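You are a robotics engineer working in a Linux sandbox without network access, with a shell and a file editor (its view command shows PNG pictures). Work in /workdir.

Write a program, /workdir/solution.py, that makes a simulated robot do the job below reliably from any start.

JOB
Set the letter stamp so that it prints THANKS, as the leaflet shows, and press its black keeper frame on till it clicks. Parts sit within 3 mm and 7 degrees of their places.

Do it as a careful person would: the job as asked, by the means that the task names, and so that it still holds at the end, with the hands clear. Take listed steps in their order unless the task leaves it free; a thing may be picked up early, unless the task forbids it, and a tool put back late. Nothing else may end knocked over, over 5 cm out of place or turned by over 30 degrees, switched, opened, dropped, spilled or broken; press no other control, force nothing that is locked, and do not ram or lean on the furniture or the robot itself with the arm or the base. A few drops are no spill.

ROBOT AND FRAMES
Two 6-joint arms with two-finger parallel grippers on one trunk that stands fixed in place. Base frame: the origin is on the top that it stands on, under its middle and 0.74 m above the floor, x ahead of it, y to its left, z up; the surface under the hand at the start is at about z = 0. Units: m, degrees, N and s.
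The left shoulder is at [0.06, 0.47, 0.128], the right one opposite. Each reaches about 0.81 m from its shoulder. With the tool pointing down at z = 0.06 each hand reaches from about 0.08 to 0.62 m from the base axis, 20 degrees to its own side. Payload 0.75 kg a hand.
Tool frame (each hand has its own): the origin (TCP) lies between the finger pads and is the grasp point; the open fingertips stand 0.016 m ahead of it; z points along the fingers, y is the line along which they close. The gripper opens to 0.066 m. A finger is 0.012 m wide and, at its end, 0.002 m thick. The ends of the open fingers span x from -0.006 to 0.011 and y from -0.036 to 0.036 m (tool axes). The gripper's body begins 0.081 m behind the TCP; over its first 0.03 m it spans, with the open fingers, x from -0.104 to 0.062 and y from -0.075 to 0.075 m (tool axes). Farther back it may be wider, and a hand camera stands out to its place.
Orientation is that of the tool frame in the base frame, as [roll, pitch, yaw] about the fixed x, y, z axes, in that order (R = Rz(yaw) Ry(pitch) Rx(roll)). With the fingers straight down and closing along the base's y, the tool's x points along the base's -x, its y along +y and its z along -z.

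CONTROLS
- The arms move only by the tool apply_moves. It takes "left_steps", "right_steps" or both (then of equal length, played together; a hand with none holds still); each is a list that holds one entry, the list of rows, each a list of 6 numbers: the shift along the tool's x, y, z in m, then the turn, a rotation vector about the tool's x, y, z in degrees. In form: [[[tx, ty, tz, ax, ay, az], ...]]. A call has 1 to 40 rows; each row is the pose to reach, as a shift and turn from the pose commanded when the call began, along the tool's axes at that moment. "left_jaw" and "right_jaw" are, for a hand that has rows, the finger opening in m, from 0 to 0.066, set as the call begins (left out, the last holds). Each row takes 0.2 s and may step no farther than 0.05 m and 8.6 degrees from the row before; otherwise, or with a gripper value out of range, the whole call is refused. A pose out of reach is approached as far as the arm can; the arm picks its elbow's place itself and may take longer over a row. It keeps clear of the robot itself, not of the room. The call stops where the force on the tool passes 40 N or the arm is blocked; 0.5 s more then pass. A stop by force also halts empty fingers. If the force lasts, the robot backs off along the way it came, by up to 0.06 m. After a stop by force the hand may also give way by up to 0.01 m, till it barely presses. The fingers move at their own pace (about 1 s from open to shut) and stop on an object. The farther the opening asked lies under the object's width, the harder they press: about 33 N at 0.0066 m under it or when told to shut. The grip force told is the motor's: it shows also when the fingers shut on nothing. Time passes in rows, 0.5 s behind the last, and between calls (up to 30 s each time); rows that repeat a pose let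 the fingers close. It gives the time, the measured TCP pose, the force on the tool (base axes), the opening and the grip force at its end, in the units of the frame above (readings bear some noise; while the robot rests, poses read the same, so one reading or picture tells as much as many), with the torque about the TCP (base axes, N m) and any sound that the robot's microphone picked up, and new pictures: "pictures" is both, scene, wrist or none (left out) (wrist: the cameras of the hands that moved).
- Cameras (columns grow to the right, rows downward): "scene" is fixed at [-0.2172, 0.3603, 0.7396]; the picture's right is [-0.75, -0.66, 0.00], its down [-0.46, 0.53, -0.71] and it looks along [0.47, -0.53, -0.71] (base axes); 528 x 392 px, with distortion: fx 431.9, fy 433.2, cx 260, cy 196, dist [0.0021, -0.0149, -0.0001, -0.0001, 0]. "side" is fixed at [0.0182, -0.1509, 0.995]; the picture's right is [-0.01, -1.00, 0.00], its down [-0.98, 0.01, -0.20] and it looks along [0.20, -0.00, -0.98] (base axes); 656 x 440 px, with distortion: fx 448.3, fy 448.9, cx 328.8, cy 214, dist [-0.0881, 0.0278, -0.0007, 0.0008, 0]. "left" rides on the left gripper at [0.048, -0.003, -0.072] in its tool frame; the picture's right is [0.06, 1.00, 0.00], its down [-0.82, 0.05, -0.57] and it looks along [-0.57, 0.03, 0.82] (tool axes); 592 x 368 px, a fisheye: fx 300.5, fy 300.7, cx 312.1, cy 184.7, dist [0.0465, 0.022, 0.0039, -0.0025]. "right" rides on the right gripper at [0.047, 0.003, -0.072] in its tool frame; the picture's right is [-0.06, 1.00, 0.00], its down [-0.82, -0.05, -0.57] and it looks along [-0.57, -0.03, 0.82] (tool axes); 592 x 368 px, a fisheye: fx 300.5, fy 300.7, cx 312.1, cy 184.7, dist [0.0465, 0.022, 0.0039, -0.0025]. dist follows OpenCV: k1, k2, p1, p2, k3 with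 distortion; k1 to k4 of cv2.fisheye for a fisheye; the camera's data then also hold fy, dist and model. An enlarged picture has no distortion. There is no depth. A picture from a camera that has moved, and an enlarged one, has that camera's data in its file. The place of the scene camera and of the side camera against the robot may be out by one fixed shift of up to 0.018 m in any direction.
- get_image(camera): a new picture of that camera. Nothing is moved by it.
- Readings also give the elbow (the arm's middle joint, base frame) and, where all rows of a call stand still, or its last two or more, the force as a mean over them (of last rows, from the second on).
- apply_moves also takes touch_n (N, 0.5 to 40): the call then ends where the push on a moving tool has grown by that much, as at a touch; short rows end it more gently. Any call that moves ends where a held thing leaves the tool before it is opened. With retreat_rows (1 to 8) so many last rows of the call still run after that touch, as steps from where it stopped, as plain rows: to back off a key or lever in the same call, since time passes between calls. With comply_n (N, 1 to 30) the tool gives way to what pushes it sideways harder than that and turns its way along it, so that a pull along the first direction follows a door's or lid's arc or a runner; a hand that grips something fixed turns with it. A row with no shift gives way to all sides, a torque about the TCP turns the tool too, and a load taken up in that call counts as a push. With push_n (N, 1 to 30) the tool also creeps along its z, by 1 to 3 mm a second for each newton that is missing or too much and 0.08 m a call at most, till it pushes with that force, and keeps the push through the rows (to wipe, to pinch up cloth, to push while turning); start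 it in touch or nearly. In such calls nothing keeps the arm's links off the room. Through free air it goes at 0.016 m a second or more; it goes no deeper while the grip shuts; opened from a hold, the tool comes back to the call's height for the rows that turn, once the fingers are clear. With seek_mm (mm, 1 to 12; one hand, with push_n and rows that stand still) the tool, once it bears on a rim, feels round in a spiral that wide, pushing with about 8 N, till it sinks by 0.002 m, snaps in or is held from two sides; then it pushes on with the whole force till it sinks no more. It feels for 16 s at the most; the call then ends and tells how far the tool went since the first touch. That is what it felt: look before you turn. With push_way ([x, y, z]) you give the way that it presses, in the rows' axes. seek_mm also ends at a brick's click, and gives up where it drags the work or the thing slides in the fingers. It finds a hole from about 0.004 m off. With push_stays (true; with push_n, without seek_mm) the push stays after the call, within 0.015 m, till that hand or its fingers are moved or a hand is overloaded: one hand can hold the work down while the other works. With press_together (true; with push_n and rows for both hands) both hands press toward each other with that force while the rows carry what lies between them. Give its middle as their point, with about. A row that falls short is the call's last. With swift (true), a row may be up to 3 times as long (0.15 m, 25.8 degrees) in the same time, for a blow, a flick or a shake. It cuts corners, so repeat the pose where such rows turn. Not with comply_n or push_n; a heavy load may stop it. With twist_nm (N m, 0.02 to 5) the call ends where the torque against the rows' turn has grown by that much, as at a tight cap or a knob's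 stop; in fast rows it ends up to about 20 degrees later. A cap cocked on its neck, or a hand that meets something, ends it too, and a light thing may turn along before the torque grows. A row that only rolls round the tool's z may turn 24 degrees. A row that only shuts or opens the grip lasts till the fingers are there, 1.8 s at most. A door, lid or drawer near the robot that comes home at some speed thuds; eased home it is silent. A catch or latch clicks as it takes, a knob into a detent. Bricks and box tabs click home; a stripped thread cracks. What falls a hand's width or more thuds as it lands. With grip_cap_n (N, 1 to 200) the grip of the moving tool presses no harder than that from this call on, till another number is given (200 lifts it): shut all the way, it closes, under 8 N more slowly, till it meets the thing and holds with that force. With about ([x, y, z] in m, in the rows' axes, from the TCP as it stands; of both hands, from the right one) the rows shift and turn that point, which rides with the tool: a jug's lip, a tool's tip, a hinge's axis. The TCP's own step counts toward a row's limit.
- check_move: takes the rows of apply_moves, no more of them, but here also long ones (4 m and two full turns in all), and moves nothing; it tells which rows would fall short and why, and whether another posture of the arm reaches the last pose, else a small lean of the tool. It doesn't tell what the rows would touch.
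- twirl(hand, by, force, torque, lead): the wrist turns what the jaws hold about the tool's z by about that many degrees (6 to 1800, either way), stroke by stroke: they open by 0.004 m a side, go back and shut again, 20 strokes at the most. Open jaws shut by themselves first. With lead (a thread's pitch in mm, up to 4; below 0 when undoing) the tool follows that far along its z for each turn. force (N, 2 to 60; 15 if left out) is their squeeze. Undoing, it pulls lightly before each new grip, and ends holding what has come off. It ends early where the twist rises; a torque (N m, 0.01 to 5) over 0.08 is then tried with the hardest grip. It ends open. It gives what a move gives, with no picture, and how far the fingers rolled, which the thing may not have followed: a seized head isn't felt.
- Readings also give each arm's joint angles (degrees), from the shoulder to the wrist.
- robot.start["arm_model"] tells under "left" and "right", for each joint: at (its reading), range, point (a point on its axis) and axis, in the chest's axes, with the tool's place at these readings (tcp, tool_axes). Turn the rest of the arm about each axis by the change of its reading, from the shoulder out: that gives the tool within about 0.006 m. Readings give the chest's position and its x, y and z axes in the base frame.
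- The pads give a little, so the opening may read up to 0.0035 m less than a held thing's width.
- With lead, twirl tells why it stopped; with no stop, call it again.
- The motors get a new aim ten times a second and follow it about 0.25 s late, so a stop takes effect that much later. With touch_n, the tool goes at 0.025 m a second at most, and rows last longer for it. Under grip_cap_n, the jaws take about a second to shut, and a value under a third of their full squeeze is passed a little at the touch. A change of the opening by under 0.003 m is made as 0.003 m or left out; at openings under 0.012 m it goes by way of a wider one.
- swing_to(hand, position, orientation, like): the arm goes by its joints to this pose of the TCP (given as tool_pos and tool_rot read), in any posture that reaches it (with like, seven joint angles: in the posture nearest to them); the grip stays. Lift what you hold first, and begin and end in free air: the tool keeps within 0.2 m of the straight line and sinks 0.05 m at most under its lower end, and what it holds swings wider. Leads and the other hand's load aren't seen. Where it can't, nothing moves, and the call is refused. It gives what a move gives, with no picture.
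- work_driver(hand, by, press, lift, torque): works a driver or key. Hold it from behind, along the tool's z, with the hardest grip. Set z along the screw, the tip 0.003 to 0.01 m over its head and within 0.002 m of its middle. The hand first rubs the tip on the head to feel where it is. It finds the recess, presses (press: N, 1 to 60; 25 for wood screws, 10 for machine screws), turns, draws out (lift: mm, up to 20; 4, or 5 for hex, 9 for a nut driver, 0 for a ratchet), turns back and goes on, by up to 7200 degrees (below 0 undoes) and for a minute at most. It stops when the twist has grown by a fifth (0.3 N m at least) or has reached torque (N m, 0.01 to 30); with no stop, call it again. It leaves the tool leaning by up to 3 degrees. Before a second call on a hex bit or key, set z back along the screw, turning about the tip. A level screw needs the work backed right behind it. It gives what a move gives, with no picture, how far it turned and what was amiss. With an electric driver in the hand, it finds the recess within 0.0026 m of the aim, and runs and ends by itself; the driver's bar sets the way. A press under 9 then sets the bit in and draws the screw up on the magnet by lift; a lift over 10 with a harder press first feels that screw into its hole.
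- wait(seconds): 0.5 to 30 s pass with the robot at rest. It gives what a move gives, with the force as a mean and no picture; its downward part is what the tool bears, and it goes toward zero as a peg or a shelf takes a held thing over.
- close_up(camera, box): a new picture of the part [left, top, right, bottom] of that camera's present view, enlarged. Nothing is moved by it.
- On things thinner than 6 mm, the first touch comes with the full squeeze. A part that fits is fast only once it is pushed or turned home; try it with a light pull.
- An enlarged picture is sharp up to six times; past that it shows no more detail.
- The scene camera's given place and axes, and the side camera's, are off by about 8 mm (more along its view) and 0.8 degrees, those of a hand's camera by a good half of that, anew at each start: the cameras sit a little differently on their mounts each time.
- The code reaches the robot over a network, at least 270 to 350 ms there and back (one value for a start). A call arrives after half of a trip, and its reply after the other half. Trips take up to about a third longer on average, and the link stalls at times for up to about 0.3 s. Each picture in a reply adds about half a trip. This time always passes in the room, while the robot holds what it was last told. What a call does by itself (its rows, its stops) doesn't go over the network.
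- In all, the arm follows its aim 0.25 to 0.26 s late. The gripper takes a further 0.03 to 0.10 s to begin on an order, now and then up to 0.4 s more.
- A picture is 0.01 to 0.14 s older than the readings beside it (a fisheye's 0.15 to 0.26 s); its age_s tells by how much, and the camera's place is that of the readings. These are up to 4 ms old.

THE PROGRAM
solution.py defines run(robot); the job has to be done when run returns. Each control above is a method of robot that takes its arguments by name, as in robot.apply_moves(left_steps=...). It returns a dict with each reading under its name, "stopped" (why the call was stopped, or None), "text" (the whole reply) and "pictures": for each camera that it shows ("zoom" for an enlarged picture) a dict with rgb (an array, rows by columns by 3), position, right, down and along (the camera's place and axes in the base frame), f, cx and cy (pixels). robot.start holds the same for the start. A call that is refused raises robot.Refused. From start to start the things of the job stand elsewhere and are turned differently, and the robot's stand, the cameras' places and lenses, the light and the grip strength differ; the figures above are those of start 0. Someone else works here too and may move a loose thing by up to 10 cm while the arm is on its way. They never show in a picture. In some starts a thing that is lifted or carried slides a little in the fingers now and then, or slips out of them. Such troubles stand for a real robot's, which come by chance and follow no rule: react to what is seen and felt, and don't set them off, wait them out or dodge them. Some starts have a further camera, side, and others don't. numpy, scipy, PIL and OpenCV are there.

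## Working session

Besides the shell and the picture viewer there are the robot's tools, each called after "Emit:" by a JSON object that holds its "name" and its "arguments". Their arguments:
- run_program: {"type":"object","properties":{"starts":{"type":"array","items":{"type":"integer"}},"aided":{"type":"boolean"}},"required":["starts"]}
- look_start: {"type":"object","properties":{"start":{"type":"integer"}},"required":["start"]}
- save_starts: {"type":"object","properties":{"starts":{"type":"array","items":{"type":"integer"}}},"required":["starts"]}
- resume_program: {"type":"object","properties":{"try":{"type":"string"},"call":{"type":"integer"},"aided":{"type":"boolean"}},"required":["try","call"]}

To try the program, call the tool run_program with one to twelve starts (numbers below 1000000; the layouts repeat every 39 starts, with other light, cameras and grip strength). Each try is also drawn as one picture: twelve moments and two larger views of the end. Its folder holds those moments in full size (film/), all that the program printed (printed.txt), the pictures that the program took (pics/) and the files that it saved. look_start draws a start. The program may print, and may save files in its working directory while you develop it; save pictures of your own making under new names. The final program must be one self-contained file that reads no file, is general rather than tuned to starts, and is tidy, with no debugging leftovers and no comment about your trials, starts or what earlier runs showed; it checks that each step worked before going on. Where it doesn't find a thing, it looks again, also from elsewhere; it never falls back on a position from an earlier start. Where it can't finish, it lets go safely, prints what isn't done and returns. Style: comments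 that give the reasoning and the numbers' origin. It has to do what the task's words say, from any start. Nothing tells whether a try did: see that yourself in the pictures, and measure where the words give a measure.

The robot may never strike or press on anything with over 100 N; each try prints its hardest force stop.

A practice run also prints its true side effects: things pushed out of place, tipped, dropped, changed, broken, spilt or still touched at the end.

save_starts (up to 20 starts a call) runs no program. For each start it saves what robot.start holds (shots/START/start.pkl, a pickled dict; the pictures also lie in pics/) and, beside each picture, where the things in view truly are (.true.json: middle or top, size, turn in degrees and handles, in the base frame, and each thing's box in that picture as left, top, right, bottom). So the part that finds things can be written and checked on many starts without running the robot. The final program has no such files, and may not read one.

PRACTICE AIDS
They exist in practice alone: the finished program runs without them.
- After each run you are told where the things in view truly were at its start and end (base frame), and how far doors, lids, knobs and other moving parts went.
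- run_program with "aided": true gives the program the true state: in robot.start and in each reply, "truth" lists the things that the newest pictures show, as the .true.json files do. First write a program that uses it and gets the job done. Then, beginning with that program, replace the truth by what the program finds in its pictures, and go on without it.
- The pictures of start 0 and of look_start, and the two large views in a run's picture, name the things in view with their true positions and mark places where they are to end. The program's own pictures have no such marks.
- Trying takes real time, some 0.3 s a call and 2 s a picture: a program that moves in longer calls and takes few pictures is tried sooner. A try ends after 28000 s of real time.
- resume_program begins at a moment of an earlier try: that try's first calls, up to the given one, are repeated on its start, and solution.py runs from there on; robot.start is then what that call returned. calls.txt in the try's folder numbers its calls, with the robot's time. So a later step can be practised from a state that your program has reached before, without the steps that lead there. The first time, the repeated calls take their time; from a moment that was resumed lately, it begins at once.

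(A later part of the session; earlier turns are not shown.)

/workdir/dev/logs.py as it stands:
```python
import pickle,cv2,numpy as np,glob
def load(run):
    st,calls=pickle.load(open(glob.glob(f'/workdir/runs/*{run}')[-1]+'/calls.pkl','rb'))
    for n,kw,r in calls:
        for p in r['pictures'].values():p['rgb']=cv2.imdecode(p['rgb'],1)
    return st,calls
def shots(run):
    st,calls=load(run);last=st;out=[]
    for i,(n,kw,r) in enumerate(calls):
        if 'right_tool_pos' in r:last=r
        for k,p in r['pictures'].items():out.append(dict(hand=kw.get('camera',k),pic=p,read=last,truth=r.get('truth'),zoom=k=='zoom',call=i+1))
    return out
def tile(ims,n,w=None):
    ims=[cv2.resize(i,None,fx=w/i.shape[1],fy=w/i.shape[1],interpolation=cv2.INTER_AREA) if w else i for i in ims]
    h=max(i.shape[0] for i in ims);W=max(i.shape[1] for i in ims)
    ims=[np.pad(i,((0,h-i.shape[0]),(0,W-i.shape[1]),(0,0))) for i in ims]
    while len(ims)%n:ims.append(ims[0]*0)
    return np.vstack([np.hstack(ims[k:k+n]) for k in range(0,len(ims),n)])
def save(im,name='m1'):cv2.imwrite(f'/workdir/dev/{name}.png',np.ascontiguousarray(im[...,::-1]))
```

```bash
cd /workdir; cat src/65_arm.py src/68_plan.py; cat dev/rec.py dev/mk.sh dev/final.py
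```

```text
# ---------------------------------------------------------------- moving an arm

class Setback(Exception):
    """A step went wrong in a way that a fresh look and another go may mend."""


class Lost(Setback):
    def __init__(self, name, fallen=False):
        super().__init__(f"{name} is not where it was")
        self.name, self.fallen = name, fallen


class Askew(Setback):
    def __init__(self, name):
        super().__init__(f"it can't be seen how {name} sits in the fingers")


def in_rows(start, end):
    """Even steps from one pose to another, none beyond what a row may go (0.05 m and 8.6 degrees)."""
    twist = to_twist(inverse(start) @ end)
    count = int(max(norm(twist[:3]) / 0.048, norm(twist[3:]) / (8.2 * DEG))) + 1
    return [start @ from_twist(twist * (k + 1) / count) for k in range(count)]


class Arm:
    """Takes true tool poses and tells the motors what gets them there, allowing for the joints' errors,
    their sag and their friction. A joint stops short of its aim, so it is led in the way it goes."""

    COMPLIANCE = np.array([0, 0.21, 0.17, 0.7, 0.7, 0]) * DEG      # a joint's give for each N m

    def __init__(self, robot, belief, hand):
        self.robot, self.belief, self.hand = robot, belief, hand
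        self.grasp, self.heard = None, ""
        self.read(robot.start)
        self.lose_track()

    def read(self, reply):
        measured = pose(*reply[self.hand + "_tool_pos"], *np.radians(reply[self.hand + "_tool_rot"][::-1]))
        self.reply, self.reading, self.width = reply, joints_for(self.hand, measured), reply[self.hand + "_width"]
        self.heard += reply.get("heard") or ""
        self.belief.moved(self.hand, self.reading, self.width)

    def lose_track(self):
        """At the start and after a stop, the commanded pose is known only to be near the measured one."""
        self.aim, self.goal = tool_pose(self.hand, self.reading), self.reading
        self.way, self.trim, self.aim_known = np.zeros(6), np.zeros(6), False

    @property
    def pose(self):
        return self.belief.pose(self.hand)

    @property
    def held(self):
        return [name for name in self.belief.things if self.belief.carrier(name) == self.hand]

    def readings_for(self, T):
        return joints_for(self.hand, T, least_bend=12 * DEG) - self.belief.joint_errors(self.hand)

    def aim_for(self, q, way):
        # Degrees of sag and play, fitted to slow moves of each joint in both directions.
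        fore = FOREARM * np.sin(q[1] + q[2])
        reach = fore + UPPER_ARM * np.sin(q[1]) + ELBOW_OFFSET * np.cos(q[1])
        sag = np.array([0, 2.6 * reach, 1.6 * fore, 0, 0, 0]) * DEG
        play = np.array([0.4, 1.7 * reach, 0.65, 0.15, 0.22, 0.35]) * DEG
        return tool_pose(self.hand, q + way * (play + self.trim) - sag)

    def send(self, aims, jaw=None, **options):
        if jaw is not None:
            options[self.hand + "_jaw"] = float(jaw)
        aims = [T for start, end in zip([self.aim] + aims, aims) for T in in_rows(start, end)]
        for first in range(0, len(aims), 40):
            part = aims[first:first + 40]
            rows = [(to_twist(inverse(self.aim) @ T) / [1, 1, 1, DEG, DEG, DEG]).tolist() for T in part]
            try:
                self.read(self.robot.apply_moves(**{self.hand + "_steps": [rows]}, **options))
                self.aim, stopped = part[-1], self.reply["stopped"]
            except self.robot.Refused as why:
                stopped = str(why)
            if stopped:
                self.lose_track()
                raise Setback(stopped)

    def follow(self, postures, **options):
        """Go through postures, given as joint readings, and come to rest at the last."""
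        way, aims = np.zeros(6), []
        for q in postures:
            going = abs(q - self.goal) > 0.05 * DEG
            way, self.goal = np.where(going, np.sign(q - self.goal), way), np.where(going, q, self.goal)
            aims.append(self.aim_for(q, way))
        # The joints that bear no weight would creep on under their lead, so it is taken off them.
        self.goal, self.way = postures[-1], way * [0, 1, 1, 0, 1, 0]
        self.send(aims + [aims[-1], self.aim_for(self.goal, self.way)], **options)
        return way

    def line(self, start, goal, step=0.025):
        return [self.readings_for(T) for T in path_between(self.hand, start, goal, step)]

    def travel(self, corners, jaw=None):
        """Go through tool poses, pausing at each so that no corner is cut, to one in free air."""
        postures, last = [], self.pose
        for T in corners:
            if norm(to_twist(inverse(last) @ T)) > MM or not postures:
                postures += self.line(last, T)
                postures.append(postures[-1])
            last = T
        self.trim = np.zeros(6)
        self.follow(postures[:-1], jaw=jaw)
        if not self.aim_known:
            with suppress(self.robot.Refused):
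                self.robot.swing_to(hand=self.hand, position=self.aim[:3, 3].tolist(), like=self.reply[self.hand + "_joint angles"],
                                    orientation=Rotation.from_matrix(self.aim[:3, :3]).as_euler("xyz", degrees=True).tolist())
                self.aim_known = True
            self.follow([self.goal])

    def rise(self, dz, step=0.012, **options):
        """Straight up or down from the last goal."""
        start = tool_pose(self.hand, self.goal + self.belief.joint_errors(self.hand))
        self.follow(self.line(start, raised(start, dz), step), **options)

    def press(self, *forces):
        """Push on what the tool rests on with each force in turn; gives the force read at the end. Each joint
        is wound up by its own share of the load, since merely aiming lower would also push the work aside."""
        heights = np.array([tool_pose(self.hand, self.goal + 1e-4 * unit)[2, 3] for unit in np.eye(6)])
        levers = (tool_pose(self.hand, self.goal)[2, 3] - heights) / 1e-4
        self.send([self.aim_for(self.goal + self.COMPLIANCE * levers * force, self.way) for force in forces + forces[-1:] * 2])
        return self.reply[self.hand + "_ft_force"][2]

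    def miss(self, goal, points):
        """How far some points of the tool (tool's frame) lie sideways of their goals, at most."""
        return norm((apply(self.pose, points) - apply(goal, points))[:, :2]).max()

    def settle(self, goal, top, within, points=PADS):
        """Come down on a goal from the height top, again until the readings agree. Small moves only stick
        and slip, but a whole approach repeats to 0.3 mm, so each one is trimmed by the last one's miss."""
        above = at_height(goal, top)
        run_up = self.readings_for(above) - np.array([0.7, 0, 0, 0.5, 0, 0.9]) * DEG
        for gain in (0.7, 0.4, 0.3, 0.3):
            up = at_height(self.pose, top)
            postures = self.line(self.pose, up) + self.line(up, above) + [run_up] * 2 + [self.readings_for(above)] * 2
            way = self.follow(postures + self.line(above, goal, 0.01))
            if self.miss(goal, points) < within:
                return
            self.trim = np.clip(self.trim + gain * way * (self.goal - self.reading), -DEG, DEG)

    def grip(self, opening):
        self.send([self.aim], jaw=opening)

    def look(self):
        self.send([self.aim], pictures="wrist")
        return View(self.hand, self.reply["pictures"][self.hand], self.reading, self.width, self.held)

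    def look_closer(self, view, name):
        """An enlarged picture of a thing that a view has just shown."""
        pixels = view.project(apply(self.belief.seen_from(view, name), np.vstack(SHAPES[name].corners)))
        size = np.array(view.rgb.shape[1::-1])
        box = np.r_[np.clip(pixels.min(0) - 30, 0, size - 100), np.clip(pixels.max(0) + 30, 100, size)]
        picture = self.robot.close_up(camera=self.hand, box=[int(v) for v in box])["pictures"]["zoom"]
        return View(self.hand, picture, self.reading, self.width, self.held)


# ---------------------------------------------------------------- choosing grasps

Grasp = namedtuple("Grasp", "cost hand pose width crosswise")      # pose: the tool's in the thing's frame
Leg = namedtuple("Leg", "cost grasp target")
NO_WAY = Leg(np.inf, None, None)

FINGERTIPS = np.array([[-0.3, 0, 15.5], [9.5, 0, 15.5]]) * MM
SPARE = 11 * MM                        # the fingers open this much wider than a thing


def grasps_of(places, widths, pitches=range(-40, 41, 10)):
    """Grasps at places (x, z, cost), closing crosswise (along the thing's y) and, with a second width,
    lengthwise. The tool may lean about the line along which it closes, by over 30 degrees as a last resort."""
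    return [Grasp(cost + 0.05 * (pitch < 0) + 4 * (abs(pitch) > 30), hand,
                  pose(x * MM, 0, z * MM, (90 * way + turn) * DEG, pitch * DEG) @ DOWN @ pose(*-PAD), width * MM, way == 0)
            for hand in HANDS for x, z, cost in places for way, width in enumerate(widths) for turn in (0, 180)
            for pitch in pitches]


# The fingertips end 5 mm over a block's flange, so they clear the mount when it is seated.
GRASPS = dict.fromkeys(WORD, grasps_of([(0, 18.5, 0), (0, 24, 1.5)], (19, 15)))
# Turning a fallen block by a quarter, the hand leans about half of that before and half after.
RIGHTING = [grasp._replace(cost=grasp.cost + back, pose=grasp.pose @ pose(z=-3 * back * MM)) for back in (0, 1)
            for grasp in grasps_of([(0, 18.5, 0), (0, 22, 1)], (19, 15), (-55, -48, -40, -30, -15, 0, 15, 30, 40, 48, 55))]
# They end 7 mm under the thin keeper, so it can slide some way without falling, or else just over what it lies on.
# Where there is no room beside it, it is taken through its windows, by the middle rung.
GRASPS["keeper"] = grasps_of([(0, -2.5, 0), (0, 0.5, 0.7)], (42,)) + grasps_of([(0, 5.5, 1.5), (0, 7, 3)], (42, 5))
# The keeper is pressed with the open fingers astride the letters: in the middle and, failing that, toward either
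# end. These poses are in the mount's frame and stand about 6 mm over the keeper's rails.
PRESSES = [grasps_of([(x, 41.5, abs(x - places[0]) / 15) for x in places], (19,))
           for places in ((0, -22, 22, -44, 44), (44, 22), (-44, -22))]


# Where a thing may be set down on its way: the stretch of table that both arms reach.
STOPS = [(x, y) for x in (0.15, 0.19, 0.23, 0.27) for y in (-0.16, -0.1, -0.05, 0.0, 0.05, 0.1)]
STOP_COST = 3.0


def cheapest(options):
    return sorted((option for option in options if option.cost < np.inf), key=lambda option: option.cost)


def overhang(tool):
    """How high over its place a thing must be let go for the fingertips to stay clear; tool is in the thing's frame."""
    return max(0.0, 0.7 * MM - apply(tool, FINGERTIPS)[:, 2].min())


def strained(obstacles, T, grasps, letting_go=False):
    """The grasps that can be had on a thing at T, cheapest first, with the strain there added to their cost."""
    def strain(grasp):
        return obstacles.strain(grasp.hand, raised(T @ grasp.pose, letting_go and overhang(grasp.pose)), grasp.width + SPARE)
    return cheapest(grasp._replace(cost=grasp.cost + strain(grasp)) for grasp in grasps)


def best_leg(obstacles, grasps, targets, letting_go=True):
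    legs = [Leg(grasp.cost, grasp, T) for T in targets for grasp in strained(obstacles, T, grasps, letting_go)]
    return (cheapest(legs) + [NO_WAY])[0]


def lies_free(obstacles, name, T):
    """Whether a thing set down at T has bare table under it and for 8 mm round it."""
    low, high = (f(np.vstack(SHAPES[name].corners), 0) for f in (np.min, np.max))
    within = np.mgrid[low[0]:high[0]:0.004, low[1]:high[1]:0.004, 0:high[2]:0.008].reshape(3, -1).T
    return not obstacles.wide[TABLE.index(apply(T, within))].any()


def free_stops(obstacles, name):
    stops = [pose(x, y, 0, yaw * DEG) for x, y in STOPS for yaw in range(0, 360, 45)]
    return [T for T in stops if lies_free(obstacles, name, T)]


def plan_carry(obstacles, name, grasps, seats):
    """The first leg of the best way to seat a thing, beginning with one of some grasps: straight there, or by
    way of a stop on the table where the other arm takes it over or it is taken another way round.
    Only a crosswise grasp leaves the fingers room between the letters."""
    best = best_leg(obstacles, [g for g in grasps if g.crosswise], seats)
    if best.cost > STOP_COST:
        off_table = [g for g in GRASPS[name] if g.crosswise and not overhang(g.pose)]
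        last = cheapest(g for T in seats for g in strained(obstacles, T, off_table))[:24]
        for stop in free_stops(obstacles, name):
            first = best_leg(obstacles, grasps[:12], [stop])
            if first.cost + STOP_COST < best.cost:
                cost = first.cost + STOP_COST + best_leg(obstacles, last, [stop], letting_go=False).cost
                best = first._replace(cost=cost) if cost < best.cost else best
    return best


def lowest(T):
    """The height of a fallen block's lowest corner."""
    return apply(T, np.vstack(FALLEN.corners))[:, 2].min()


def grounded(T):
    """A fallen block with the same tilt, but on the table at the origin and squared to the axes."""
    level = min(T[:3, 0], T[:3, 1], key=lambda axis: abs(axis[2]))
    return inverse(pose(*apply(T, BLOCK_MIDDLE)[:2], lowest(T), np.arctan2(level[1], level[0]))) @ T


def plan_righting(obstacles, name, T, held=None):
    """The first leg of the best way to stand up the block at T. Where that can't be done at once, it is taken by its
    sides or its ends and laid down with more room and the handier way round; one on its head is laid on its side."""
    stops = free_stops(obstacles, name)
    best = best_leg(obstacles, held or strained(obstacles, T, RIGHTING)[:16], stops)
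    if best is not NO_WAY:
        return best
    turns, pitches = ([np.eye(4)], (-20, 0, 20)) if T[2, 2] > -0.6 else ([pose(pitch=np.pi / 2), pose(roll=np.pi / 2)], (-50, -40, 40, 50))
    size = np.ptp(apply(grounded(T), np.vstack(FALLEN.corners)), axis=0) / MM
    above = grasps_of([(0, size[2] / 2 + rise, rise / 2) for rise in (0, 3, 6)], (size[1] + 2, size[0] + 2), pitches)
    grasps = held or strained(obstacles, T, [g._replace(pose=inverse(grounded(T)) @ g.pose) for g in above])[:8]
    targets = [stop @ grounded(T @ turn) for turn in turns for stop in stops]
    legs = cheapest(best_leg(obstacles, grasps, [target]) for target in targets if lies_free(obstacles, name, target))
    return min(legs[:48], key=lambda leg: leg.cost + best_leg(obstacles, RIGHTING, [leg.target], False).cost, default=NO_WAY)


def seats_of(mount, name):
    """The poses in which a letter or the keeper is right on a mount."""
    seat = pose(z=MOUNT_TOP) if name == "keeper" else pose(POCKETS[WORD.index(name)] * MM, 0, MOUNT_TOP - POCKET_DEPTH)
    either_way = name == "keeper" or name in SAME_UPSIDE_DOWN
    return [mount @ seat @ pose(yaw=yaw) for yaw in ((0, np.pi) if either_way else (0,))]


# ---- development recorder (not part of the final program)
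import pickle as _pickle, time as _time, traceback as _tb, builtins as _b, copy as _copy
class _Rec:
    def __init__(s,r):s._r=r;s.start=r.start;s.Refused=r.Refused;s.calls=[];s.states={};s.base=0
    def __getattr__(s,n):
        def f(**kw):
            r=getattr(s._r,n)(**kw)
            ex={k:v for k,v in r.items() if k not in('text','pictures','truth','stops so far','stopped') and not k.startswith(('left_','right_','chest','clock','right joints allow','left joints allow')) and v is not None}
            if ex and n not in('close_up','get_image','check_move'):debug('#',n,str(ex)[:220],quiet=ex==s.__dict__.get('ex'))
            s.ex=ex
            e=dict(r);e['pictures']={k:dict(p,rgb=cv2.imencode('.png',p['rgb'])[1]) for k,p in r.get('pictures',{}).items()}
            s.calls.append((n,kw,e));return r
        return f
def print(*a):_b.print(REC.base+len(REC.calls),*a)
LOG=[]
def debug(*a,quiet=False):
    LOG.append(' '.join(map(str,(REC.base+len(REC.calls),*a))))
    if not quiet:print(*a)
def _state(J):
    arms={h:{k:({a:b for a,b in v.items() if a!='pictures'} if k=='reply' else tuple(v) if k=='grasp' and v else v) for k,v in A.__dict__.items() if k not in('robot','belief')} for h,A in J.arms.items()}
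    return _copy.deepcopy((J.belief.__dict__,arms,{k:v for k,v in J.__dict__.items() if k not in('robot','belief','arms')}))
def _restore(J,st):
    b,arms,rest=_copy.deepcopy(st);J.belief.__dict__.update(b);J.__dict__.update(rest)
    for h in arms:J.arms[h].__dict__.update(arms[h]);J.arms[h].grasp=J.arms[h].grasp and Grasp(*J.arms[h].grasp)
_do,_init=Job.do,Job.__init__
def _do2(J,step):
    REC.states.setdefault(step,(len(REC.calls),REC.base+len(REC.calls),_state(J)));_do(J,step)
_rec=Job.recover
def _rec2(J,why):
    if not globals().get('RESUME') or len(REC.calls):REC.states['r%d'%(REC.base+len(REC.calls))]=(len(REC.calls),REC.base+len(REC.calls),_state(J),(type(why).__name__,why.__dict__))
    _rec(J,why)
Job.recover=_rec2
def _init2(J,robot):
    _init(J,robot)
    if globals().get('RESUME'):
        _,REC.base,st,*why=_pickle.load(open('/workdir/runs/%s/states.pkl'%RESUME[0],'rb'))[RESUME[1]];_restore(J,st);J.belief.__dict__.setdefault('fallen',set())
        if why:
            w=globals()[why[0][0]]('x');w.__dict__.update(why[0][1]);REC.states['r0']=(0,REC.base,_state(J),why[0]);J.recover(w)
_send=Arm.send;_plan={};_rng=np.random.default_rng()
def _send2(A,aims,jaw=None,**o):
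    for name in A.held:
        if name in globals().get('DROPS',()):
            left=_plan.setdefault(name,[int(_rng.integers(*DROPS[name]))])
            if left[0]>=0 and len(aims)>left[0] and jaw is None and not o:
                k=left[0];_send(A,aims[:k] or [A.aim]);left[0]=-1;debug('DROP',name,A.belief.pose(name)[:3,3].round(3))
                _send(A,aims[k:k+3],jaw=A.grasp.width+.006);_send(A,[A.aim],jaw=0);A.lose_track();raise Setback('the held thing left the tool')
            if left[0]>=0:left[0]=max(0,left[0]-len(aims))
    _send(A,aims,jaw,**o)
Arm.send=_send2
_run=run
def run(robot):
    global REC
    REC=_Rec(robot);Job.do,Job.__init__=_do2,_init2
    try:_run(REC)
    except Exception:_b.print(" | ".join(l.strip() for l in _tb.format_exc().splitlines() if l.strip()[0] not in "~^")[-420:])
    finally:
        open('log.txt','w').write('\n'.join(LOG)+'\n')
        _pickle.dump(({k:v for k,v in REC.start.items() if k!='pictures'},REC.calls),open('calls.pkl','wb'));_pickle.dump(REC.states,open('states.pkl','wb'))
#!/bin/sh
# development build: mk.sh [run step] restores the program's state before that step (for resume_program)
cd /workdir; cat src/[1-9]*.py dev/rec.py > solution.py
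[ -n "$1" ] && echo "RESUME=('$1','$2')" >> solution.py && python3 -c "
import pickle;print('resume at call',pickle.load(open('runs/$1/states.pkl','rb'))['$2'][1])"
python3 -m py_compile solution.py
"""Build the final solution.py: src without the debug lines."""
import glob,re,ast
s=''.join(open(f).read() for f in sorted(glob.glob('/workdir/src/[1-9]*.py')))
s=re.sub(r'(?m)^ *(if [^:\n]*:)?debug\(.*\n','',s)
assert 'debug' not in s
t=ast.parse(s)
names=[n.id for n in ast.walk(t) if isinstance(n,ast.Name) and isinstance(n.ctx,ast.Load)]+[n.attr for n in ast.walk(t) if isinstance(n,ast.Attribute) and isinstance(n.ctx,ast.Load)]
defs=[n.name for n in ast.walk(t) if isinstance(n,(ast.FunctionDef,ast.ClassDef))]+[n.id for n in ast.walk(t) if isinstance(n,ast.Name) and isinstance(n.ctx,ast.Store)]+[n.attr for n in ast.walk(t) if isinstance(n,ast.Attribute) and isinstance(n.ctx,ast.Store)]
print('unused:',sorted({d for d in defs if d not in names}))
for f in ast.walk(t):
    if isinstance(f,ast.FunctionDef):
        st={n.id for n in ast.walk(f) if isinstance(n,ast.Name) and isinstance(n.ctx,ast.Store)}|{a.arg for a in f.args.args}
        ld={n.id for n in ast.walk(f) if isinstance(n,ast.Name) and isinstance(n.ctx,ast.Load)}
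        if st-ld-{'_','self'}:print(f.name,st-ld-{'_','self'})
L=s.splitlines();print(len(L),'lines; longest',max(map(len,L)),'; over 130:',sum(len(l)>130 for l in L))
import sys
open(sys.argv[1] if sys.argv[1:] else '/workdir/solution.py','w').write(s)
```

```bash
cd /workdir; python3 dev/final.py; for s in 159 162 184; do echo == $s; cut -c1-170 runs/034_start$s/log.txt | awk 'NR<=400' | grep -v " hold \| miss \| slide \| # " | tail -n 70 | head -n 70; done
```

```text
unused: ['_', 'run']
1834 lines; longest 144 ; over 130: 13
== 159
28 bar mount [ 0.2138 -0.2507  0.    ] 0.1
28 bar keeper [ 0.3609 -0.0566  0.0118] 0.1
28 T right 2.2 
43 entered [ 0.5  0.   5.  -0.1 -0.3 -0.1]
44 down [ 0.6 -0.3  0.6  0.  -0.3  0.2]
48 after True [-0.1 -0.7 -0.2 -0.7 -0.2  0.2]
48 H right 0.0 
58 DROP H [ 0.238 -0.282  0.054]
77 fallen H 4 0.91 (array([ 0.2262, -0.2636,  0.0327]), array([-0.49,  0.76, -0.42]))
77 H right 0.0 
90 H right 0.0 
103 H right 0.0 
117 H right 0.0 
130 H right 0.0 
144 H right 0.0 
156 H right 0.0 
== 162
28 bar mount [ 0.1553 -0.0527  0.    ] 0.1
28 bar keeper [ 0.3647 -0.0579  0.0118] 0.0
28 T right 0.0 
47 entered [-0.4 -0.4  6.   0.   0.  -0.2]
48 down [-0.6 -0.5  1.3  0.  -0.1 -0.3]
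52 after True [-0.2 -0.5 -0.2 -0.9 -0.7  0. ]
52 H right 0.3 
59 DROP H [ 0.174 -0.056  0.062]
84 fallen H 6 0.56 (array([ 0.1731, -0.0538,  0.027 ]), array([-0.02,  0.08,  1.  ]))
84 upright [ 0.1726 -0.0575  0.0267]
84 H right 0.0 [ 0.15 -0.16  0.  ]
98 H right 1.0 
116 entered [ 0.5 -0.   4.3 -0.3  0.5 -0. ]
117 down [ 0.3 -0.1  0.9 -0.3  0.5 -0. ]
121 after True [-0.2 -0.  -0.2  0.  -0.   0. ]
121 A right 0.0 
136 entered [ 0.  -0.   5.   0.2 -0.2 -0.1]
137 down [ 0.3 -0.1  1.3  0.2 -0.2 -0. ]
141 after True [-0.2 -0.1  1.8 -0.7 -1.1 -0.2]
141 N right 0.0 
159 entered [ 0.4 -0.   5.6 -0.  -0.2 -0.4]
160 down [ 0.4 -0.1  0.9 -0.  -0.1 -0.4]
164 after True [ 0.  -0.6  0.3 -1.1 -0.4  0.1]
164 K right 0.0 
173 DROP K [ 0.212 -0.209  0.062]
192 fallen K 4 0.57 (array([ 0.2122, -0.2066,  0.0037]), array([-0.04,  0.04,  1.  ]))
192 upright [ 0.2138 -0.2093  0.002 ]
192 K right 0.0 
209 entered [ 0.4 -0.8  7.  -0.1  0.  -0.1]
210 nudged [-1.2  0.5  1.9  0.2  0.4  0. ]
212 down [-0.9  0.5  0.9  0.3  0.4 -0. ]
216 after True [ 0.1 -0.4  0.3 -0.1 -0.4  0. ]
216 S right 0.0 
233 entered [ 0.5 -0.2  4.7  0.1  0.  -0.1]
234 down [ 0.3  0.   0.8  0.1  0.1 -0.1]
238 after True [ 0.  -0.7 -0.1 -1.4 -0.9  0.4]
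238 keeper right 1.0 
248 DROP keeper [ 0.154 -0.052  0.072]
267 rest [ 0.1537 -0.0506  0.0227] [-0.04  0.01]
267 rest [ 0.1546 -0.0523  0.0256] [-0.01  0.01]
267 rest [ 0.1546 -0.053   0.0258] [-0.   -0.03]
267 rest [ 0.1552 -0.0529  0.0244] [0.   0.01]
267 rest [ 0.1548 -0.0526  0.0244] [0.   0.01]
267 rest [ 0.1551 -0.0525  0.0239] [0.   0.01]
267 rest [ 0.1551 -0.0527  0.0241] [0.   0.01]
267 rest [ 0.1546 -0.0524  0.025 ] [0.   0.02]
267 rest [ 0.155  -0.0519  0.0237] [0.01 0.05]
267 rest [ 0.1553 -0.052   0.0238] [0.   0.04]
267 rest [ 0.1551 -0.0518  0.0238] [0.01 0.05]
267 rest [ 0.1552 -0.0518  0.0237] [0.01 0.04]
267 bar keeper [ 0.1552 -0.0518  0.0237] 2.5
267 keeper right 2.0 
== 184
28 bar mount [ 2.227e-01 -3.340e-02 -1.000e-04] 0.0
28 bar keeper [ 0.3617 -0.0554  0.0118] 0.0
28 T left 0.5 
45 entered [-0.5  0.5  5.3  0.2 -0.6  0.2]
46 down [-0.2  1.1  0.9  0.2 -0.7  0.3]
50 after True [ 0.  -0.2  0.  -1.5  0.1 -0. ]
50 H right 0.0 
61 DROP H [ 0.21  -0.064  0.053]
86 fallen H 6 0.53 (array([ 0.2114, -0.0619,  0.024 ]), array([0.06, 0.09, 0.99]))
86 upright [ 0.2101 -0.0645  0.0238]
86 H right 0.0 [ 0.15 -0.05  0.  ]
100 H right 0.0 
116 entered [-0.3 -0.1  4.6  0.2  0.1 -0.1]
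117 down [-1.1 -0.3 -0.4  0.2  0.1 -0.1]
121 after True [-0.4 -0.2 -0.5  0.7 -0.4 -0.2]
121 A left 0.3 
138 entered [ 0.2  0.3  4.   0.1 -0.1  0.2]
139 down [-0.4  0.  -0.5  0.1  0.1 -0. ]
143 after True [ 0.4 -0.1  1.   0.5  0.  -0.1]
143 N right 0.3 
159 entered [ 0.5  0.1  5.7 -0.1 -0.3 -0.2]
160 down [-0.3  0.1  1.3 -0.1 -0.3 -0.3]
164 after True [-0.1  0.6  0.1  1.5 -0.1  0.1]
164 K left 0.3 
172 DROP K [0.386 0.039 0.061]
199 fallen K 6 0.96 (array([0.3761, 0.0749, 0.0098]), array([ 0.37, -0.92, -0.11]))
199 K right 11.7 [ 0.23 -0.16  0.  ]
215 K right 0.0 
231 entered [ 0.1 -0.4  4.4  0.1  0.2  0. ]
232 down [-0.7 -0.7  1.  -0.   0.3  0. ]
236 after True [-0.1 -0.3 -0.5  0.4 -0.5 -0.3]
236 S right 0.4 
254 entered [ 1.3  0.1  5.   0.  -0.2  0. ]
255 down [ 1.2  0.2  0.8  0.  -0.2 -0. ]
259 after True [ 0.   0.1 -0.3 -0.1  0.6 -0.3]
259 keeper right 0.0 
266 DROP keeper [ 0.221 -0.002  0.082]
285 rest [ 0.2234 -0.0323  0.0246] [ 0.06 -0.16]
285 rest [ 0.2234 -0.0323  0.0246] [ 0.06 -0.16]
285 rest [ 0.2217 -0.0328  0.0234] [ 0.04 -0.14]
285 rest [ 0.2218 -0.0333  0.0243] [ 0.05 -0.16]
285 rest [ 0.2218 -0.0333  0.0243] [ 0.05 -0.16]
285 rest [ 0.2218 -0.0333  0.0243] [ 0.05 -0.16]
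285 rest [ 0.2222 -0.0335  0.0254] [ 0.04 -0.04]
285 rest [ 0.2216 -0.0334  0.0246] [ 0.04 -0.03]
285 rest [ 0.2219 -0.0338  0.0247] [ 0.05 -0.04]
285 rest [ 0.2225 -0.034   0.0254] [ 0.03 -0.09]
285 bar keeper [ 0.2225 -0.034   0.0254] 5.7
285 keeper right 1.1 
301 keeper right 0.0 
313 bar keeper [ 0.2007  0.0093 -0.    ] 0.0
313 keeper right 6.0 [ 0.15 -0.16  0.  ]
325 keeper right 4.5 [ 0.15 -0.16  0.  ]
332 keeper right 4.5 [ 0.15 -0.16  0.  ]
339 keeper right 4.5 [ 0.15 -0.16  0.  ]
346 keeper right 4.5 [ 0.15 -0.16  0.  ]
353 keeper right 4.5 [ 0.15 -0.16  0.  ]
360 keeper right 4.5 [ 0.15 -0.16  0.  ]
367 keeper right 4.5 [ 0.15 -0.16  0.  ]
```

```bash
cd /workdir; cut -c1-200 runs/034_start184/printed.txt | head -n 60; ls runs/034_start184
```

```text
44 hold 0.75 23 > 0.93
44 slide [-0.  -0.  -2.4 -0.  -0.7  0.1]
60 slide [-0.5 -0.1 -3.3  0.2 -0.2 -0.2]
61 DROP H [ 0.21  -0.064  0.053]
63 H: the held thing left the tool
86 fallen H 6 0.53 (array([ 0.2114, -0.0619,  0.024 ]), array([0.06, 0.09, 0.99]))
86 upright [ 0.2101 -0.0645  0.0238]
131 slide [-0.  -0.2 -2.7 -0.  -0.4 -0. ]
172 DROP K [0.386 0.039 0.061]
174 K: the held thing left the tool
199 fallen K 6 0.96 (array([0.3761, 0.0749, 0.0098]), array([ 0.37, -0.92, -0.11]))
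199 K right 11.7 [ 0.23 -0.16  0.  ]
266 DROP keeper [ 0.221 -0.002  0.082]
268 keeper: the held thing left the tool
285 bar keeper [ 0.2225 -0.034   0.0254] 5.7
296 hold 0.52 7 > 0.58
296 keeper: it can't be seen how keeper sits in the fingers
299 # apply_moves {'stopped in row 2 (right hand)': 'the force on the tool passed its limit at 65 N (the readings are from after the stop); the commanded pose is now the measured one'}
300 keeper: stopped in row 2 (right hand): the force on the tool passed its limit at 65 N (the readings are from after the stop); the commanded pose is now the measured one
306 hold 0.45 4 > 0.56
306 keeper: it can't be seen how keeper sits in the fingers
307 # apply_moves {'stopped in row 31 (right hand)': 'the held thing left the tool; the commanded pose is now the measured one'}
308 keeper: stopped in row 31 (right hand): the held thing left the tool; the commanded pose is now the measured one
313 bar keeper [ 0.2007  0.0093 -0.    ] 0.0
313 keeper right 6.0 [ 0.15 -0.16  0.  ]
323 # apply_moves {'stopped in row 10 (right hand)': 'the force on the tool passed its limit at 47 N (the readings are from after the stop); the commanded pose is now the measured one'}
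324 keeper: stopped in row 10 (right hand): the force on the tool passed its limit at 47 N (the readings are from after the stop); the commanded pose is now the measured one
325 keeper right 4.5 [ 0.15 -0.16  0.  ]
330 # apply_moves {'stopped in row 10 (right hand)': 'the force on the tool passed its limit at 53 N (the readings are from after the stop); the commanded pose is now the measured one'}
331 keeper: stopped in row 10 (right hand): the force on the tool passed its limit at 53 N (the readings are from after the stop); the commanded pose is now the measured one
332 keeper right 4.5 [ 0.15 -0.16  0.  ]
337 # apply_moves {'stopped in row 10 (right hand)': 'the force on the tool passed its limit at 56 N (the readings are from after the stop); the commanded pose is now the measured one'}
338 keeper: stopped in row 10 (right hand): the force on the tool passed its limit at 56 N (the readings are from after the stop); the commanded pose is now the measured one
339 keeper right 4.5 [ 0.15 -0.16  0.  ]
344 # apply_moves {'stopped in row 10 (right hand)': 'the force on the tool passed its limit at 58 N (the readings are from after the stop); the commanded pose is now the measured one'}
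345 keeper: stopped in row 10 (right hand): the force on the tool passed its limit at 58 N (the readings are from after the stop); the commanded pose is now the measured one
346 keeper right 4.5 [ 0.15 -0.16  0.  ]
351 # apply_moves {'stopped in row 10 (right hand)': 'the force on the tool passed its limit at 47 N (the readings are from after the stop); the commanded pose is now the measured one'}
352 keeper: stopped in row 10 (right hand): the force on the tool passed its limit at 47 N (the readings are from after the stop); the commanded pose is now the measured one
353 keeper right 4.5 [ 0.15 -0.16  0.  ]
358 # apply_moves {'stopped in row 10 (right hand)': 'the force on the tool passed its limit at 48 N (the readings are from after the stop); the commanded pose is now the measured one'}
359 keeper: stopped in row 10 (right hand): the force on the tool passed its limit at 48 N (the readings are from after the stop); the commanded pose is now the measured one
360 keeper right 4.5 [ 0.15 -0.16  0.  ]
365 # apply_moves {'stopped in row 10 (right hand)': 'the force on the tool passed its limit at 47 N (the readings are from after the stop); the commanded pose is now the measured one'}
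366 keeper: stopped in row 10 (right hand): the force on the tool passed its limit at 47 N (the readings are from after the stop); the commanded pose is now the measured one
367 keeper right 4.5 [ 0.15 -0.16  0.  ]
372 # apply_moves {'stopped in row 10 (right hand)': 'the force on the tool passed its limit at 58 N (the readings are from after the stop); the commanded pose is now the measured one'}
373 keeper: stopped in row 10 (right hand): the force on the tool passed its limit at 58 N (the readings are from after the stop); the commanded pose is now the measured one
373 Stopped, as keeper went wrong too often. Not done: keeper, click.
376 # apply_moves {'stopped in row 10 (right hand)': 'the force on the tool passed its limit at 53 N (the readings are from after the stop); the commanded pose is now the measured one'}
380 # apply_moves {'stopped in row 10 (right hand)': 'the force on the tool passed its limit at 58 N (the readings are from after the stop); the commanded pose is now the measured one'}
384 # apply_moves {'stopped in row 10 (right hand)': 'the force on the tool passed its limit at 50 N (the readings are from after the stop); the commanded pose is now the measured one'}
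calls.pkl
calls.txt
film
film.png
log.txt
pics
printed.txt
solution.py
states.pkl
```

```bash
cd /workdir; cat dev/pics.py; sed -n 266,300p runs/034_start184/calls.txt | cut -c1-120 | head -40; grep -n "" runs/034_start184/log.txt | sed -n '/285 bar/,/313 bar/p' | cut -c1-150
```

```text
"""pics.py run first last [n]: the plain pictures between two calls"""
from logs import *
import sys
a=sys.argv;S=[s for s in shots(a[1]) if int(a[2])<=s['call']<=int(a[3]) and (not s['zoom'] or a[5:])]
n=int(a[4]) if a[4:] else 3
save(tile([cv2.putText((255*(s['pic']['rgb']/255)**.75).astype(np.uint8),'%d %s'%(s['call'],s['hand']),(4,22),0,.8,(255,255,0),2) for s in S[:n*n]],n,1380//n))
266 639.3 s apply_moves
267 640.8 s apply_moves
268 642.4 s apply_moves
269 643.5 s apply_moves
270 651.0 s apply_moves
271 652.0 s swing_to
272 653.4 s apply_moves
273 654.5 s apply_moves
274 661.7 s apply_moves
275 662.8 s apply_moves
276 670.0 s apply_moves
277 671.0 s apply_moves
278 674.0 s apply_moves
279 675.0 s apply_moves
280 677.6 s apply_moves
281 678.7 s apply_moves
282 681.3 s apply_moves
283 682.4 s apply_moves
284 685.0 s apply_moves
285 686.1 s apply_moves
286 690.4 s apply_moves
287 691.4 s apply_moves
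288 694.9 s apply_moves
289 697.9 s apply_moves
290 701.2 s apply_moves
291 704.5 s apply_moves
292 706.4 s apply_moves
293 708.0 s apply_moves
294 710.5 s apply_moves
295 711.5 s apply_moves
296 712.0 s close_up
297 713.8 s apply_moves
298 720.8 s apply_moves
299 724.2 s apply_moves
300 725.4 s apply_moves
80:285 bar keeper [ 0.2225 -0.034   0.0254] 5.7
81:285 keeper right 1.1 
82:296 hold 0.52 7 > 0.58
83:299 # apply_moves {'stopped in row 2 (right hand)': 'the force on the tool passed its limit at 65 N (the readings are from after the stop); the com
84:301 keeper right 0.0 
85:306 hold 0.45 4 > 0.56
86:307 # apply_moves {'stopped in row 31 (right hand)': 'the held thing left the tool; the commanded pose is now the measured one'}
87:313 bar keeper [ 0.2007  0.0093 -0.    ] 0.0
```

View /workdir/runs/034_start184/film.png

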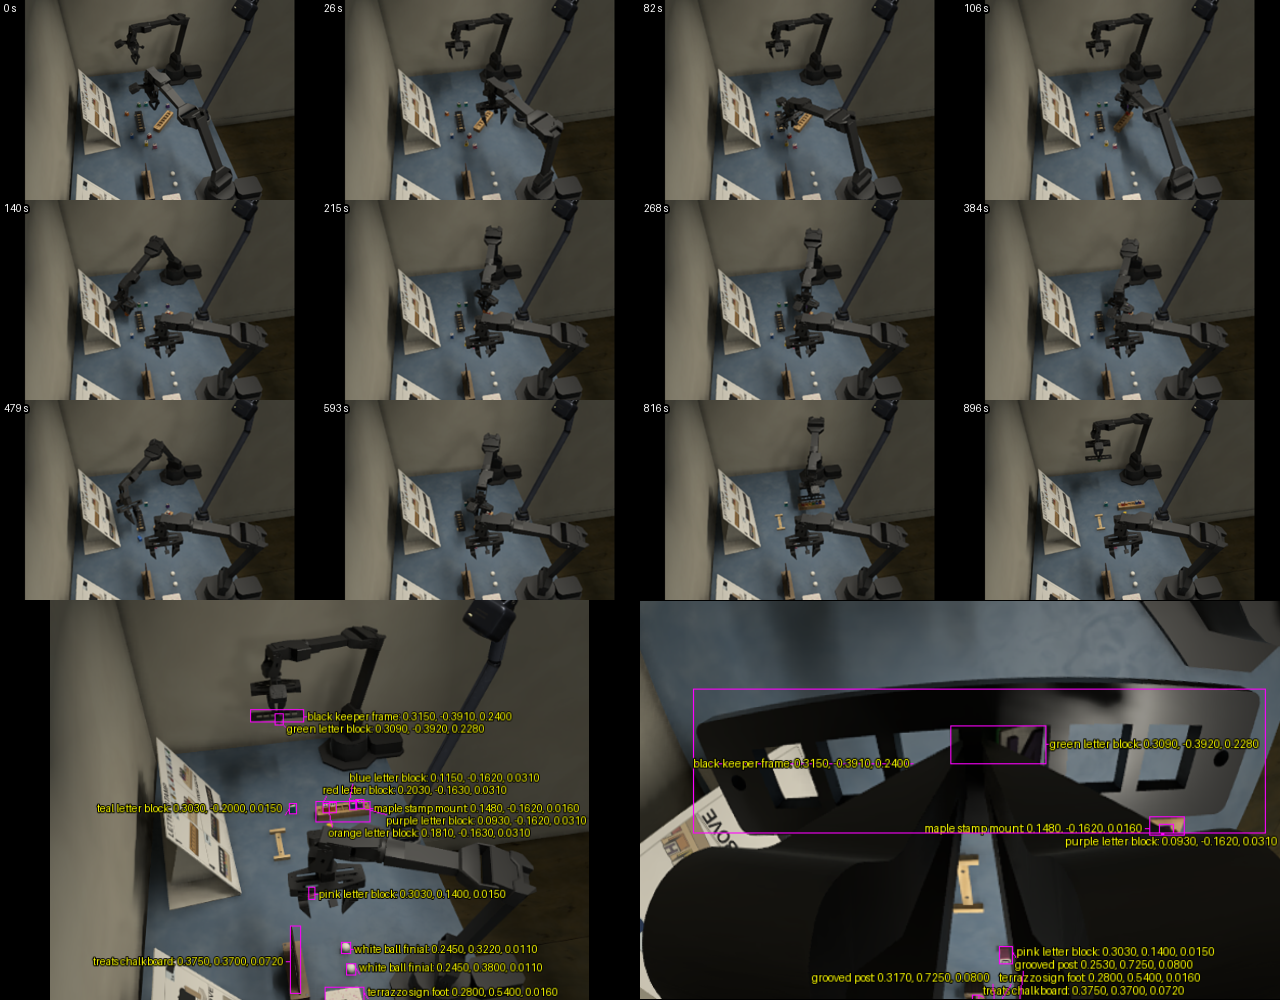

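```bash
cd /workdir/dev; python3 pics.py 034_start184 273 313 3; cp m1.png m2.png; python3 pics.py 034_start159 76 135 3
```

```text
(no output)
```

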